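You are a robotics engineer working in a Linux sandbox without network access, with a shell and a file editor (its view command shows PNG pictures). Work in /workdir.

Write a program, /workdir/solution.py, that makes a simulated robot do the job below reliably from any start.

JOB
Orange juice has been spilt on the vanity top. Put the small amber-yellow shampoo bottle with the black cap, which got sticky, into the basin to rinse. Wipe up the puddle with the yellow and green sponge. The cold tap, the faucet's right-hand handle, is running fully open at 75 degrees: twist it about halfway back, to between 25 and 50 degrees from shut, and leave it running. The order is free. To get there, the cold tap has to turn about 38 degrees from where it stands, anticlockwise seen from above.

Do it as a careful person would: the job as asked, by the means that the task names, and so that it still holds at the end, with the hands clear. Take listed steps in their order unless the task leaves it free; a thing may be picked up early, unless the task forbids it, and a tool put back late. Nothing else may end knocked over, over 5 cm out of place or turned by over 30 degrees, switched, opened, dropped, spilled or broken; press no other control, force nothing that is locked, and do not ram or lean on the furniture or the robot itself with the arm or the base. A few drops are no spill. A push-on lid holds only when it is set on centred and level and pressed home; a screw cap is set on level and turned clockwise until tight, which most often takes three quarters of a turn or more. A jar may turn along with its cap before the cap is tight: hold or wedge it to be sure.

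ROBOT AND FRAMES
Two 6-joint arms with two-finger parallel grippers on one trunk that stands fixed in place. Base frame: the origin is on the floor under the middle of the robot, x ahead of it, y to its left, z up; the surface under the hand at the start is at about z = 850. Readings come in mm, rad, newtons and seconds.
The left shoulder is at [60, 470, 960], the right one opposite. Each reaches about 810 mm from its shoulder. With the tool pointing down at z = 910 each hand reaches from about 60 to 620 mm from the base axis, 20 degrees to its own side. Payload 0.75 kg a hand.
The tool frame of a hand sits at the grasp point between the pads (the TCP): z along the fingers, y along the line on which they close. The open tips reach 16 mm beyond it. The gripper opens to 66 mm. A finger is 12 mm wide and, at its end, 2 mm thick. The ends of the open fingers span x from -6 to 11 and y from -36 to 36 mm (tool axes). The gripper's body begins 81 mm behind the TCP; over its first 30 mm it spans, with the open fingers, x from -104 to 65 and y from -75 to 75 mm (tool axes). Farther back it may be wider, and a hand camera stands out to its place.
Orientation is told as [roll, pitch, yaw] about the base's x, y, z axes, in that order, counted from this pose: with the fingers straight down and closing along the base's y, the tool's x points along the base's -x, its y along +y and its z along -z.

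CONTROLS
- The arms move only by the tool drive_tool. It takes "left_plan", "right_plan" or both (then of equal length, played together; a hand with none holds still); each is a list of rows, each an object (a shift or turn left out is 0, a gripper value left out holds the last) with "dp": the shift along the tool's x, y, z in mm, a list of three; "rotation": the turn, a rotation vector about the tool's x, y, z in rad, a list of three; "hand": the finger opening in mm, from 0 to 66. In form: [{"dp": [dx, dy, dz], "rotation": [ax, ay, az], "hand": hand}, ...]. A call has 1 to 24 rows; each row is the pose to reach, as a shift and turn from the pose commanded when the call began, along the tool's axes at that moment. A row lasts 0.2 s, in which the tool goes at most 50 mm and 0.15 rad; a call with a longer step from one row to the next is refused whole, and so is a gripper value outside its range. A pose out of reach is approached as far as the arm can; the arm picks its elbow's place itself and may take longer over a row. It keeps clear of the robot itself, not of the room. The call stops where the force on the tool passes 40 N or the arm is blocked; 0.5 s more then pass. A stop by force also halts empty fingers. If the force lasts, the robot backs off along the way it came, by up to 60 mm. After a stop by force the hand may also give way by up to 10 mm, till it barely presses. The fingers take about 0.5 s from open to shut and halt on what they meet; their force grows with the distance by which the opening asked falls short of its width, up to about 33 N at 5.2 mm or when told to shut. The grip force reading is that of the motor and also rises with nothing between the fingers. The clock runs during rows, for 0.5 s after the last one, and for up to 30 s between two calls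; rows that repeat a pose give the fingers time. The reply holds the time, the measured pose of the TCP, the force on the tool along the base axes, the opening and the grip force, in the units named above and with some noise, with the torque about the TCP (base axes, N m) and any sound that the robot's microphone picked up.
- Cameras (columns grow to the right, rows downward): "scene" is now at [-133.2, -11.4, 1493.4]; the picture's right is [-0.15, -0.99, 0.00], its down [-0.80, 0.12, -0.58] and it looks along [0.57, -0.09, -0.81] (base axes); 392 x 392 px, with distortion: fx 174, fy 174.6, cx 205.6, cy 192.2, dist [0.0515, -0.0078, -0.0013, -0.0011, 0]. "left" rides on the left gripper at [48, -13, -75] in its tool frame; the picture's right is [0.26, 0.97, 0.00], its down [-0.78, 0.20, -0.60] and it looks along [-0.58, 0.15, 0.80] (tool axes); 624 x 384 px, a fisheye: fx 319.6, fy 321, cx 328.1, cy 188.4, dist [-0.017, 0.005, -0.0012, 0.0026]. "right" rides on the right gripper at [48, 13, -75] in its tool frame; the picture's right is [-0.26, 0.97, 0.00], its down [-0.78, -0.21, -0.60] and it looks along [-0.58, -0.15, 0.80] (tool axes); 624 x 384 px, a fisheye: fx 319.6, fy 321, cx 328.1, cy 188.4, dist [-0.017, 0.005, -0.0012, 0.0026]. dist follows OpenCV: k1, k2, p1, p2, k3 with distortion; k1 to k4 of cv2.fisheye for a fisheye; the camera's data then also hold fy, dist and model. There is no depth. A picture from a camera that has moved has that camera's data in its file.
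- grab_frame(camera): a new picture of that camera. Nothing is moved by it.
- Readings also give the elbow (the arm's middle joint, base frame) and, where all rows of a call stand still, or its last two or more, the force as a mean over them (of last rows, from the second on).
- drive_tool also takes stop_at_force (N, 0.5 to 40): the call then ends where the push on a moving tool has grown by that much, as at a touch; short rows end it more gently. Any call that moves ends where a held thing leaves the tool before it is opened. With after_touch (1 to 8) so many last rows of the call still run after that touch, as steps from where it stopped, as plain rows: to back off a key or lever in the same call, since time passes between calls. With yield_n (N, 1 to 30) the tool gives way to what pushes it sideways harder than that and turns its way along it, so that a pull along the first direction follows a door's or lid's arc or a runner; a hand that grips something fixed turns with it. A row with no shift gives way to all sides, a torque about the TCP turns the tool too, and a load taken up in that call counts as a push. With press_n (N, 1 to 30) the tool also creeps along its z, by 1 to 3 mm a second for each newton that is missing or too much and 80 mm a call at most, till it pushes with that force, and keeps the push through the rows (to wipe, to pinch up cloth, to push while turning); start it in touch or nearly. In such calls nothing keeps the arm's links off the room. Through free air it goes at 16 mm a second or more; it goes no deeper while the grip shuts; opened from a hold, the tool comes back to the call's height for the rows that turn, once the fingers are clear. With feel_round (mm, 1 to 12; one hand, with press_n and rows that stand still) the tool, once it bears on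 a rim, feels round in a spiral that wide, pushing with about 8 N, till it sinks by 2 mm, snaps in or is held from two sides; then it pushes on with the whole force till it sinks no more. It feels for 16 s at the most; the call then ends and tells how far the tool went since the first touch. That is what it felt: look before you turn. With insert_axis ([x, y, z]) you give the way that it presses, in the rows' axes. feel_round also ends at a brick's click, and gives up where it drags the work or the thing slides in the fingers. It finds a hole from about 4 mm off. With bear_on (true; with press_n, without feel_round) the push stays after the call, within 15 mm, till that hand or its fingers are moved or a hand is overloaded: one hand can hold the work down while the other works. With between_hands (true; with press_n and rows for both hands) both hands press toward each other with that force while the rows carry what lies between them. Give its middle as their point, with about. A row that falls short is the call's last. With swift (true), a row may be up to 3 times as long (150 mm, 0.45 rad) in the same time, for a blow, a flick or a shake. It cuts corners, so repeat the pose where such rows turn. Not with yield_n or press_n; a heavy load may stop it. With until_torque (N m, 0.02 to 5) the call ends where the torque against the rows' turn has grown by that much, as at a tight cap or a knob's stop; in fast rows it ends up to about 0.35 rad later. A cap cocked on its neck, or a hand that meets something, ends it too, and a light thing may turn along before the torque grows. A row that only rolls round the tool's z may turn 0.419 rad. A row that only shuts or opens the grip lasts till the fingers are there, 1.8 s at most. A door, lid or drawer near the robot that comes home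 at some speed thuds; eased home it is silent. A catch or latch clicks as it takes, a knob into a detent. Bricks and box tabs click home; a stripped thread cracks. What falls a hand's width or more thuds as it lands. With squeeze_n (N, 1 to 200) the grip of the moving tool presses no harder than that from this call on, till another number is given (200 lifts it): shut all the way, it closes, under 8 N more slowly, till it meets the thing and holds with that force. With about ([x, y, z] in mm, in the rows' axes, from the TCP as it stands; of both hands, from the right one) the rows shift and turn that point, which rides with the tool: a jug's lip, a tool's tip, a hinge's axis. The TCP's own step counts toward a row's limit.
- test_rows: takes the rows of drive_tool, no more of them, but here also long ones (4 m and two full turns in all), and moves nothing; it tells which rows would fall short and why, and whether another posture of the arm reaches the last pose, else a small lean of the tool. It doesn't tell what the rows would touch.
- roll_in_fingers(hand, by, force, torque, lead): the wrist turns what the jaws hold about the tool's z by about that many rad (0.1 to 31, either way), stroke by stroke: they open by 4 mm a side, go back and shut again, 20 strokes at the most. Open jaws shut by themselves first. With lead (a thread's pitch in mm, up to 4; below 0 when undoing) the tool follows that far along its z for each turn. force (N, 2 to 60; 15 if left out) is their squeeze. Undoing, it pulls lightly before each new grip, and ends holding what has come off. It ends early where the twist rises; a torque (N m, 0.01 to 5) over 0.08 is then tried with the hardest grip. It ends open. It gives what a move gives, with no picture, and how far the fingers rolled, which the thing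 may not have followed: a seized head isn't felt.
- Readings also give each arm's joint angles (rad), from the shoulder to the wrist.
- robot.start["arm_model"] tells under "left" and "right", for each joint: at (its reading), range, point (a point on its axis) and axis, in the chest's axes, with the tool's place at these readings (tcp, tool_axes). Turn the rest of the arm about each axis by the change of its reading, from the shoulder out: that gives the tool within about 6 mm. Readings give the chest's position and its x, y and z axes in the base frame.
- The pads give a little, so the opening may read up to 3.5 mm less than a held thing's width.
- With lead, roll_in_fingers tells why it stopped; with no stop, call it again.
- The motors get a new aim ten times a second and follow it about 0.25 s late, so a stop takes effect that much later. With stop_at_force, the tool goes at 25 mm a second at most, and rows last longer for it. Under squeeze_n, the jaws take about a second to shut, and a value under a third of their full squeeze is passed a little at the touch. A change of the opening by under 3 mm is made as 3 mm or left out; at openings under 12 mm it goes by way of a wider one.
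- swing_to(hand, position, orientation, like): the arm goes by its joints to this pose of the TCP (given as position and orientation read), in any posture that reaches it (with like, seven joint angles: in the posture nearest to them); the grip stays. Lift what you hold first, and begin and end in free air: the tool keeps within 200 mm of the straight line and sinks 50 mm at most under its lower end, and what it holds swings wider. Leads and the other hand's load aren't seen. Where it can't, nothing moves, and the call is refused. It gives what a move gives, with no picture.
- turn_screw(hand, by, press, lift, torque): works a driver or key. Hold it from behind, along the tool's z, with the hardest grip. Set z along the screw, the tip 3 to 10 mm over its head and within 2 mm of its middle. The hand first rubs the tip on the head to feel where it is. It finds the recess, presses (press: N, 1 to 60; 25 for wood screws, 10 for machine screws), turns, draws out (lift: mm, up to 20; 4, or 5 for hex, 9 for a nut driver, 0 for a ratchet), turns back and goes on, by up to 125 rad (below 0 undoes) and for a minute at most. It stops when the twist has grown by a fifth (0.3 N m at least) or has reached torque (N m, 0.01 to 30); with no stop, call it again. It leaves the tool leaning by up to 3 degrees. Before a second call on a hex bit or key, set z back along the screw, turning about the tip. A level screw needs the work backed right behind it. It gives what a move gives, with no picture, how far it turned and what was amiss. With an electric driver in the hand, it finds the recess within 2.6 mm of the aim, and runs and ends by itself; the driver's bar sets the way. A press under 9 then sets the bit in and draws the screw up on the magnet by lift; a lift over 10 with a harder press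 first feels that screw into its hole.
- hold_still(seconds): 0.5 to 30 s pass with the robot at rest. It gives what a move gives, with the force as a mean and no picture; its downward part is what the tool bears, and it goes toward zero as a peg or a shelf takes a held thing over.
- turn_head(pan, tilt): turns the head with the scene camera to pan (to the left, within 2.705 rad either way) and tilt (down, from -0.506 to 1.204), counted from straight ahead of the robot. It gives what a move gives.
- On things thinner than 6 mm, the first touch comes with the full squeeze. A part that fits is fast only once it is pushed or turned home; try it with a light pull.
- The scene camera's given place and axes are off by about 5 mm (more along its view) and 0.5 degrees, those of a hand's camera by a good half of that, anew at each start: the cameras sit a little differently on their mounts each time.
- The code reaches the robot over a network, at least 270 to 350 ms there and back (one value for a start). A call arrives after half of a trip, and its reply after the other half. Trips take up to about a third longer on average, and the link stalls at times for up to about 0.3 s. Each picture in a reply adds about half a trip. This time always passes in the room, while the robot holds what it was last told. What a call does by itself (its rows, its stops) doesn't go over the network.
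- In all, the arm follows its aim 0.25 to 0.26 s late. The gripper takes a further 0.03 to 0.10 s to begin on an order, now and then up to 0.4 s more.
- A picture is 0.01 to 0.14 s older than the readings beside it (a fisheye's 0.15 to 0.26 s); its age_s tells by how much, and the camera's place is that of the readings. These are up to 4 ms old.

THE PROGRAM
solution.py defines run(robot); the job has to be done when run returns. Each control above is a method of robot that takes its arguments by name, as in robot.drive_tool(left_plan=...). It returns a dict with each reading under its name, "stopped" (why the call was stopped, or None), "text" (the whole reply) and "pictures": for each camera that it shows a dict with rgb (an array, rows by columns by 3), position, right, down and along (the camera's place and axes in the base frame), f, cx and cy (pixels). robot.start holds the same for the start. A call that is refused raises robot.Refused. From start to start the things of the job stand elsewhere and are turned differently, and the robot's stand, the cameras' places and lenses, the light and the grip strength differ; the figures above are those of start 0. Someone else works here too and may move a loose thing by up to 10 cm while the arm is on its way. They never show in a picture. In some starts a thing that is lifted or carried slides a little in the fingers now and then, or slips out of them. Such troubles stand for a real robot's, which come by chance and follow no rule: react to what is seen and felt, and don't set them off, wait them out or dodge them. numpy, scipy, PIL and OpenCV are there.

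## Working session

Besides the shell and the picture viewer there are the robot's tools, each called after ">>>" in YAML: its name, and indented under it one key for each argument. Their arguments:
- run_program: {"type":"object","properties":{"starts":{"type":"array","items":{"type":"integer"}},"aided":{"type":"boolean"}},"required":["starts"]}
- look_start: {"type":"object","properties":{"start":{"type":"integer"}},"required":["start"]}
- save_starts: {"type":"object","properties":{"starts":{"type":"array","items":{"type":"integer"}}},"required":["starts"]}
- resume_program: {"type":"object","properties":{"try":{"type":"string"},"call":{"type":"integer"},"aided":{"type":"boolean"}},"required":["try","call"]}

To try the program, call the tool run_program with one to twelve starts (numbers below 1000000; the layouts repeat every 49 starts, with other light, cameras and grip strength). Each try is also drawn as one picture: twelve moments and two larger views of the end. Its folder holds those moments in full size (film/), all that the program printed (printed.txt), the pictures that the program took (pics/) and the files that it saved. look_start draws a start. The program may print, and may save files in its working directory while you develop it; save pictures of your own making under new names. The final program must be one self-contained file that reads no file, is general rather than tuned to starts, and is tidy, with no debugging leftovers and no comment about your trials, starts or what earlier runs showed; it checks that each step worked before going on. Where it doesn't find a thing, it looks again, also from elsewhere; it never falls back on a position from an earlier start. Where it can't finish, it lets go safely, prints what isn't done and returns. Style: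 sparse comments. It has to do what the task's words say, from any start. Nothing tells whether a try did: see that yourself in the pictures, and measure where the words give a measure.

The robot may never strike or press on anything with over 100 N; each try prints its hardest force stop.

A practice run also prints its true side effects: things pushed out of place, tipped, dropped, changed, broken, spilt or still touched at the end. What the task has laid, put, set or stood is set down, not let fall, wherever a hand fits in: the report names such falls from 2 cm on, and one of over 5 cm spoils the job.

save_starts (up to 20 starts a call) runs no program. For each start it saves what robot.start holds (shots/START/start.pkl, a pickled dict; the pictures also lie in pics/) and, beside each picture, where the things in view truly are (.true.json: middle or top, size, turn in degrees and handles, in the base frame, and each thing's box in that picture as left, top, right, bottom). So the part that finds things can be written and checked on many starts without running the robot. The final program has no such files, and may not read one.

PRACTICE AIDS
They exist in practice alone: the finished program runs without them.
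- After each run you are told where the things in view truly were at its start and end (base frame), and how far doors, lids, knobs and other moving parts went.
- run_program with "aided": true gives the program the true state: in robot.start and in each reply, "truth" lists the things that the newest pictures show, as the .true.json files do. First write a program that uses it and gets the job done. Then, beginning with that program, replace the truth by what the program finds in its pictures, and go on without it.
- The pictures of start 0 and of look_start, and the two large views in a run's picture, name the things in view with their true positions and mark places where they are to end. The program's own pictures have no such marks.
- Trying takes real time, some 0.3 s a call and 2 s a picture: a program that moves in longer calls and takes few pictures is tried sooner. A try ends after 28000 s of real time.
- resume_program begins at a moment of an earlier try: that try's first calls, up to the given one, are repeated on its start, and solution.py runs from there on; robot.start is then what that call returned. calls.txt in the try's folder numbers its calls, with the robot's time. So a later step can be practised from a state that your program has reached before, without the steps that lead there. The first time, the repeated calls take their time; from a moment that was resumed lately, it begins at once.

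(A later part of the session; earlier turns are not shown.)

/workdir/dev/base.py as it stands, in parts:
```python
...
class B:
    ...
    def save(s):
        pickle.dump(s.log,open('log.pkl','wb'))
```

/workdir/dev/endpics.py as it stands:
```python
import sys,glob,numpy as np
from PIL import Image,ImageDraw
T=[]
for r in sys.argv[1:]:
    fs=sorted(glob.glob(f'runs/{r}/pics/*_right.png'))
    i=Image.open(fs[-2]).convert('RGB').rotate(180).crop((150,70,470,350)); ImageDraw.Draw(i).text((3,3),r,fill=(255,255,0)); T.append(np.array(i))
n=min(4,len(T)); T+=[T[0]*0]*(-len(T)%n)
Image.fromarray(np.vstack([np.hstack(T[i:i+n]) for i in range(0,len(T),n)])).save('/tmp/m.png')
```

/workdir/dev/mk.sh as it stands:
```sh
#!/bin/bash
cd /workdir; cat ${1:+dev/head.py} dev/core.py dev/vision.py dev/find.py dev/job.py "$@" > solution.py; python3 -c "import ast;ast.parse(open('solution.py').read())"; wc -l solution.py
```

>>> run_program:
  starts: [48,45]
  aided: true

```text
start 48: the program ran to its end; ended at 213 s after 133 calls; force stops 0; side effects: sponge was laid on the spill, not wiped over it; picture: runs/035_start48/film.png
truly, at the start (base frame, mm): small shampoo bottle middle [387.0, -232.0, 893.0], turned 160.0 degrees; basin top [513.0, 270.0, 682.0], turned -90.0 degrees; sponge middle [367.0, -65.0, 866.0]; cold tap middle [720.0, 210.0, 915.0], turned to 75.0 degrees (shut 0.0, open 75.0); lid middle [387.0, -232.0, 932.0], turned 160.0 degrees; drain stopper middle [513.0, 270.0, 694.0], slid to 0.0 (shut 0.0, open 10.0); hot tap middle [745.0, 354.0, 915.0], turned to 0.0 degrees (shut 0.0, open 75.0); drain knob middle [774.0, 278.0, 930.0], slid to -0.0 (shut 0.0, open 30.0); sanitiser pump middle [763.0, 62.0, 1059.0], slid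 to -0.0 (shut 0.0, open 13.0); hand sanitiser bottle middle [767.0, 61.0, 941.0], turned -98.0 degrees
truly, at the end (base frame, mm): small shampoo bottle middle [509.0, 315.0, 725.0], turned 163.0 degrees; basin top [513.0, 270.0, 682.0], turned -90.0 degrees; sponge middle [367.0, -65.0, 866.0]; cold tap middle [729.0, 196.0, 915.0], turned to 37.0 degrees (shut 0.0, open 75.0); lid middle [509.0, 315.0, 764.0], turned 163.0 degrees; drain stopper middle [513.0, 270.0, 694.0], slid to 0.0 (shut 0.0, open 10.0); hot tap middle [745.0, 354.0, 915.0], turned to 0.0 degrees (shut 0.0, open 75.0)
truly, parts that move: cold tap turns from 0 (shut) to 75 (open) degrees: 75 at the start, 37 to 75 on the way, 37 at the end; drain stopper slides from 0 (shut) to 10 (open) mm: 0 at the start, 0 to 0 on the way, 0 at the end; hot tap turns from 0 (shut) to 75 (open) degrees: 0 at the start, 0 to 0 on the way, 0 at the end; drain knob slides from 0 (shut) to 30 (open) mm: -0 at the start, -0 to -0 on the way, -0 at the end; sanitiser pump slides from 0 (shut) to 13 (open) mm: -0 at the start, -0 to -0 on the way, -0 at the end
pick right [ 383. -229.  894.] [0. 0. 1.] True
pick left [312.  79. 894.] [0. 0. 1.] True
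stub: slide reported
pick left [311.  76. 894.] [0. 0. 1.] True

start 45: the program ran to its end; ended at 169 s after 106 calls; force stops 0; side effects: sponge was laid on the spill, not wiped over it; picture: runs/035_start45/film.png
truly, at the start (base frame, mm): small shampoo bottle middle [400.0, -88.0, 893.0], turned 148.0 degrees; basin top [513.0, 220.0, 682.0], turned -90.0 degrees; sponge middle [538.0, -86.0, 866.0]; cold tap middle [720.0, 160.0, 915.0], turned to 75.0 degrees (shut 0.0, open 75.0); lid middle [400.0, -88.0, 932.0], turned 148.0 degrees; sanitiser pump middle [763.0, 12.0, 1059.0], slid to -0.0 (shut 0.0, open 13.0); hand sanitiser bottle middle [767.0, 11.0, 941.0], turned -98.0 degrees
truly, at the end (base frame, mm): small shampoo bottle middle [515.0, 272.0, 725.0], turned 132.0 degrees; basin top [513.0, 220.0, 682.0], turned -90.0 degrees; sponge middle [538.0, -86.0, 866.0]; cold tap middle [728.0, 147.0, 915.0], turned to 39.4 degrees (shut 0.0, open 75.0); lid middle [515.0, 272.0, 764.0], turned 132.0 degrees; drain stopper middle [513.0, 220.0, 694.0], slid to 0.0 (shut 0.0, open 10.0); hot tap middle [745.0, 304.0, 915.0], turned to 0.0 degrees (shut 0.0, open 75.0)
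truly, parts that move: cold tap turns from 0 (shut) to 75 (open) degrees: 75 at the start, 39.4 to 75 on the way, 39.4 at the end; sanitiser pump slides from 0 (shut) to 13 (open) mm: -0 at the start, -0 to -0 on the way, -0 at the end; drain stopper slides from 0 (shut) to 10 (open) mm: 0 at the start, 0 to 0 on the way, 0 at the end; hot tap turns from 0 (shut) to 75 (open) degrees: 0 at the start, 0 to 0 on the way, 0 at the end; drain knob slides from 0 (shut) to 30 (open) mm: -0 at the start, -0 to -0 on the way, -0 at the end
pick right [402. -86. 894.] [0. 0. 1.] True
pick left [319.  75. 894.] [0. 0. 1.] True
```

```bash
cd /workdir && dev/mk.sh && cmp solution.py dev/clean_033.py && echo identical && grep -nE "open\(|truth|stub|print\(" solution.py
```

```text
960 solution.py
identical
948:            print(f"Not done: {name} ({error})")
```

>>> run_program:
  starts: [1003,20017,300031,777777]

```text
start 1003: the program ran to its end; ended at 400 s after 257 calls; force stops 0; side effects: none; picture: runs/036_start1003/film.png
truly, at the start (base frame, mm): small shampoo bottle middle [389.0, -205.0, 893.0], turned 86.0 degrees; basin top [513.0, 270.0, 682.0], turned -90.0 degrees; sponge middle [354.0, -40.0, 866.0]; cold tap middle [720.0, 210.0, 915.0], turned to 75.0 degrees (shut 0.0, open 75.0); lid middle [389.0, -205.0, 932.0], turned 86.0 degrees; drain stopper middle [513.0, 270.0, 694.0], slid to 0.0 (shut 0.0, open 10.0)
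truly, at the end (base frame, mm): small shampoo bottle middle [514.0, 322.0, 725.0], turned 75.0 degrees; basin top [513.0, 270.0, 682.0], turned -90.0 degrees; sponge middle [348.0, -43.0, 866.0]; cold tap middle [728.0, 197.0, 915.0], turned to 39.4 degrees (shut 0.0, open 75.0); lid middle [514.0, 322.0, 764.0], turned 75.0 degrees; drain stopper middle [513.0, 270.0, 694.0], slid to 0.0 (shut 0.0, open 10.0); hot tap middle [745.0, 354.0, 915.0], turned to 0.0 degrees (shut 0.0, open 75.0)
truly, parts that move: cold tap turns from 0 (shut) to 75 (open) degrees: 75 at the start, 39.4 to 75 on the way, 39.4 at the end; drain stopper slides from 0 (shut) to 10 (open) mm: 0 at the start, 0 to 0 on the way, 0 at the end; sanitiser pump slides from 0 (shut) to 13 (open) mm: -0 at the start, -0 to -0 on the way, -0 at the end; drain knob slides from 0 (shut) to 30 (open) mm: -0 at the start, -0 to -0 on the way, -0 at the end; hot tap turns from 0 (shut) to 75 (open) degrees: 0 at the start, 0 to 0 on the way, 0 at the end

start 20017: the program ran to its end; ended at 323 s after 199 calls; force stops 0; side effects: none; picture: runs/036_start20017/film.png
truly, at the start (base frame, mm): small shampoo bottle middle [373.0, -48.0, 893.0], turned 145.0 degrees; basin top [513.0, 270.0, 682.0], turned -90.0 degrees; sponge middle [467.0, -50.0, 866.0]; cold tap middle [720.0, 210.0, 915.0], turned to 75.0 degrees (shut 0.0, open 75.0); lid middle [373.0, -48.0, 932.0], turned 145.0 degrees
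truly, at the end (base frame, mm): small shampoo bottle middle [513.0, 318.0, 725.0], turned 123.0 degrees; basin top [513.0, 270.0, 682.0], turned -90.0 degrees; sponge middle [457.0, -50.0, 866.0]; cold tap middle [729.0, 196.0, 915.0], turned to 38.6 degrees (shut 0.0, open 75.0); lid middle [513.0, 318.0, 764.0], turned 123.0 degrees; drain stopper middle [513.0, 270.0, 694.0], slid to 0.0 (shut 0.0, open 10.0); hot tap middle [745.0, 354.0, 915.0], turned to 0.0 degrees (shut 0.0, open 75.0)
truly, parts that move: cold tap turns from 0 (shut) to 75 (open) degrees: 75 at the start, 38.6 to 75 on the way, 38.6 at the end; drain stopper slides from 0 (shut) to 10 (open) mm: 0 at the start, 0 to 0 on the way, 0 at the end; sanitiser pump slides from 0 (shut) to 13 (open) mm: -0 at the start, -0 to -0 on the way, -0 at the end; drain knob slides from 0 (shut) to 30 (open) mm: -0 at the start, -0 to -0 on the way, -0 at the end; hot tap turns from 0 (shut) to 75 (open) degrees: 0 at the start, 0 to 0 on the way, 0 at the end

start 300031: the program ran to its end; ended at 332 s after 199 calls; force stops 0; side effects: none; picture: runs/036_start300031/film.png
truly, at the start (base frame, mm): small shampoo bottle middle [352.0, -176.0, 893.0], turned 39.0 degrees; basin top [513.0, 270.0, 682.0], turned -90.0 degrees; sponge middle [401.0, -56.0, 866.0]; cold tap middle [720.0, 210.0, 915.0], turned to 75.0 degrees (shut 0.0, open 75.0); lid middle [352.0, -176.0, 932.0], turned 39.0 degrees; drain stopper middle [513.0, 270.0, 694.0], slid to 0.0 (shut 0.0, open 10.0); hot tap middle [745.0, 354.0, 915.0], turned to 0.0 degrees (shut 0.0, open 75.0); drain knob middle [774.0, 278.0, 930.0], slid to -0.0 (shut 0.0, open 30.0); sanitiser pump middle [763.0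, 62.0, 1059.0], slid to -0.0 (shut 0.0, open 13.0); hand sanitiser bottle middle [767.0, 61.0, 941.0], turned -98.0 degrees
truly, at the end (base frame, mm): small shampoo bottle middle [510.0, 320.0, 725.0], turned 23.0 degrees; basin top [513.0, 270.0, 682.0], turned -90.0 degrees; sponge middle [392.0, -59.0, 866.0]; cold tap middle [729.0, 197.0, 915.0], turned to 39.1 degrees (shut 0.0, open 75.0); lid middle [510.0, 320.0, 764.0], turned 23.0 degrees; drain stopper middle [513.0, 270.0, 694.0], slid to 0.0 (shut 0.0, open 10.0); hot tap middle [745.0, 354.0, 915.0], turned to 0.0 degrees (shut 0.0, open 75.0)
truly, parts that move: cold tap turns from 0 (shut) to 75 (open) degrees: 75 at the start, 39.1 to 75 on the way, 39.1 at the end; drain stopper slides from 0 (shut) to 10 (open) mm: 0 at the start, 0 to 0 on the way, 0 at the end; hot tap turns from 0 (shut) to 75 (open) degrees: 0 at the start, 0 to 0 on the way, 0 at the end; drain knob slides from 0 (shut) to 30 (open) mm: -0 at the start, -0 to -0 on the way, -0 at the end; sanitiser pump slides from 0 (shut) to 13 (open) mm: -0 at the start, -0 to -0 on the way, -0 at the end

start 777777: the program ran to its end; ended at 330 s after 201 calls; force stops 0; side effects: none; picture: runs/036_start777777/film.png
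truly, at the start (base frame, mm): small shampoo bottle middle [477.0, -236.0, 893.0], turned 89.0 degrees; basin top [513.0, 220.0, 682.0], turned -90.0 degrees; sponge middle [608.0, -70.0, 866.0]; cold tap middle [720.0, 160.0, 915.0], turned to 75.0 degrees (shut 0.0, open 75.0); lid middle [477.0, -236.0, 932.0], turned 89.0 degrees; drain stopper middle [513.0, 220.0, 694.0], slid to 0.0 (shut 0.0, open 10.0)
truly, at the end (base frame, mm): small shampoo bottle middle [517.0, 271.0, 725.0], turned 91.0 degrees; basin top [513.0, 220.0, 682.0], turned -90.0 degrees; sponge middle [601.0, -75.0, 866.0]; cold tap middle [729.0, 146.0, 915.0], turned to 36.8 degrees (shut 0.0, open 75.0); lid middle [517.0, 271.0, 764.0], turned 91.0 degrees; drain stopper middle [513.0, 220.0, 694.0], slid to 0.0 (shut 0.0, open 10.0); hot tap middle [745.0, 304.0, 915.0], turned to 0.0 degrees (shut 0.0, open 75.0)
truly, parts that move: cold tap turns from 0 (shut) to 75 (open) degrees: 75 at the start, 36.8 to 75 on the way, 36.8 at the end; drain stopper slides from 0 (shut) to 10 (open) mm: 0 at the start, 0 to 0 on the way, 0 at the end; sanitiser pump slides from 0 (shut) to 13 (open) mm: -0 at the start, -0 to -0 on the way, -0 at the end; hot tap turns from 0 (shut) to 75 (open) degrees: 0 at the start, 0 to 0 on the way, 0 at the end; drain knob slides from 0 (shut) to 30 (open) mm: -0 at the start, -0 to -0 on the way, -0 at the end
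```

```bash
cd /workdir && cat runs/036_start*/printed.txt; cmp solution.py dev/clean_033.py && echo identical; python3 dev/endpics.py 036_start1003 036_start20017 036_start300031 036_start777777; python3 - <<'E'
import glob,numpy as np
from PIL import Image,ImageDraw
rows=[]
for r in sorted(glob.glob('runs/036_*')):
    fs=sorted(glob.glob(r+'/pics/*_[lr]*.png'))
    last=max(i for i,f in enumerate(fs) if f.endswith('left.png'))
    T=[]
    for f in fs[13:last+1]:
        i=Image.open(f).convert('RGB').rotate(180).crop((150,0,470,384)).resize((120,144)); ImageDraw.Draw(i).text((2,2),r.split('start')[1]+' '+f.split('/')[-1][:5],fill=(0,255,255)); T.append(np.array(i))
    n=14;T+=[T[0]*0]*(-len(T)%n)
    rows+=[np.hstack(T[i:i+n]) for i in range(0,len(T),n)]
Image.fromarray(np.vstack(rows)).save('/tmp/s1.png')
E
```

```text
identical
```

View /tmp/m.png

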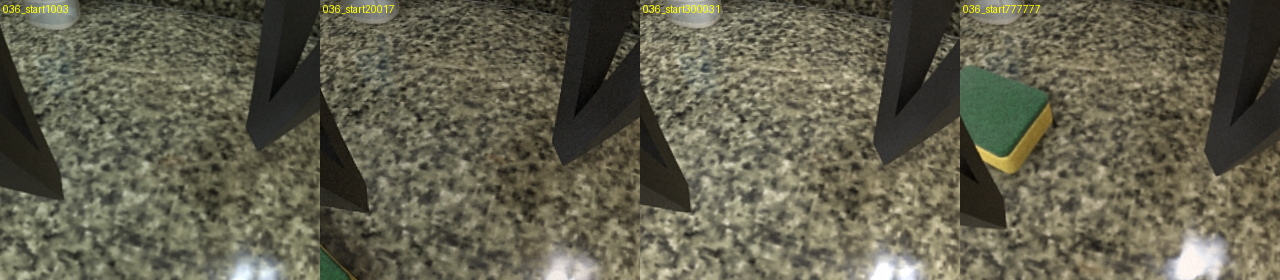

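View /tmp/s1.png

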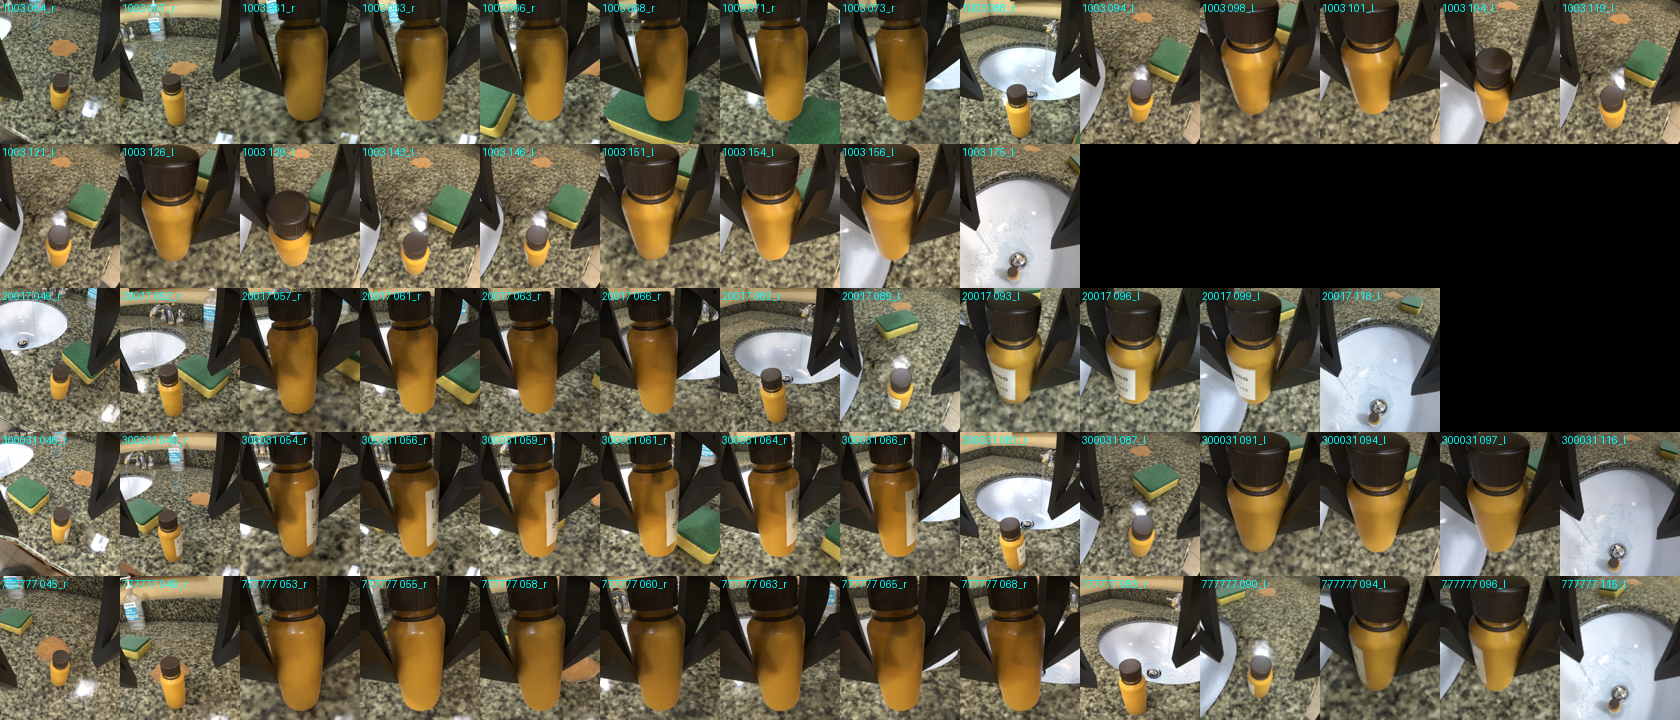

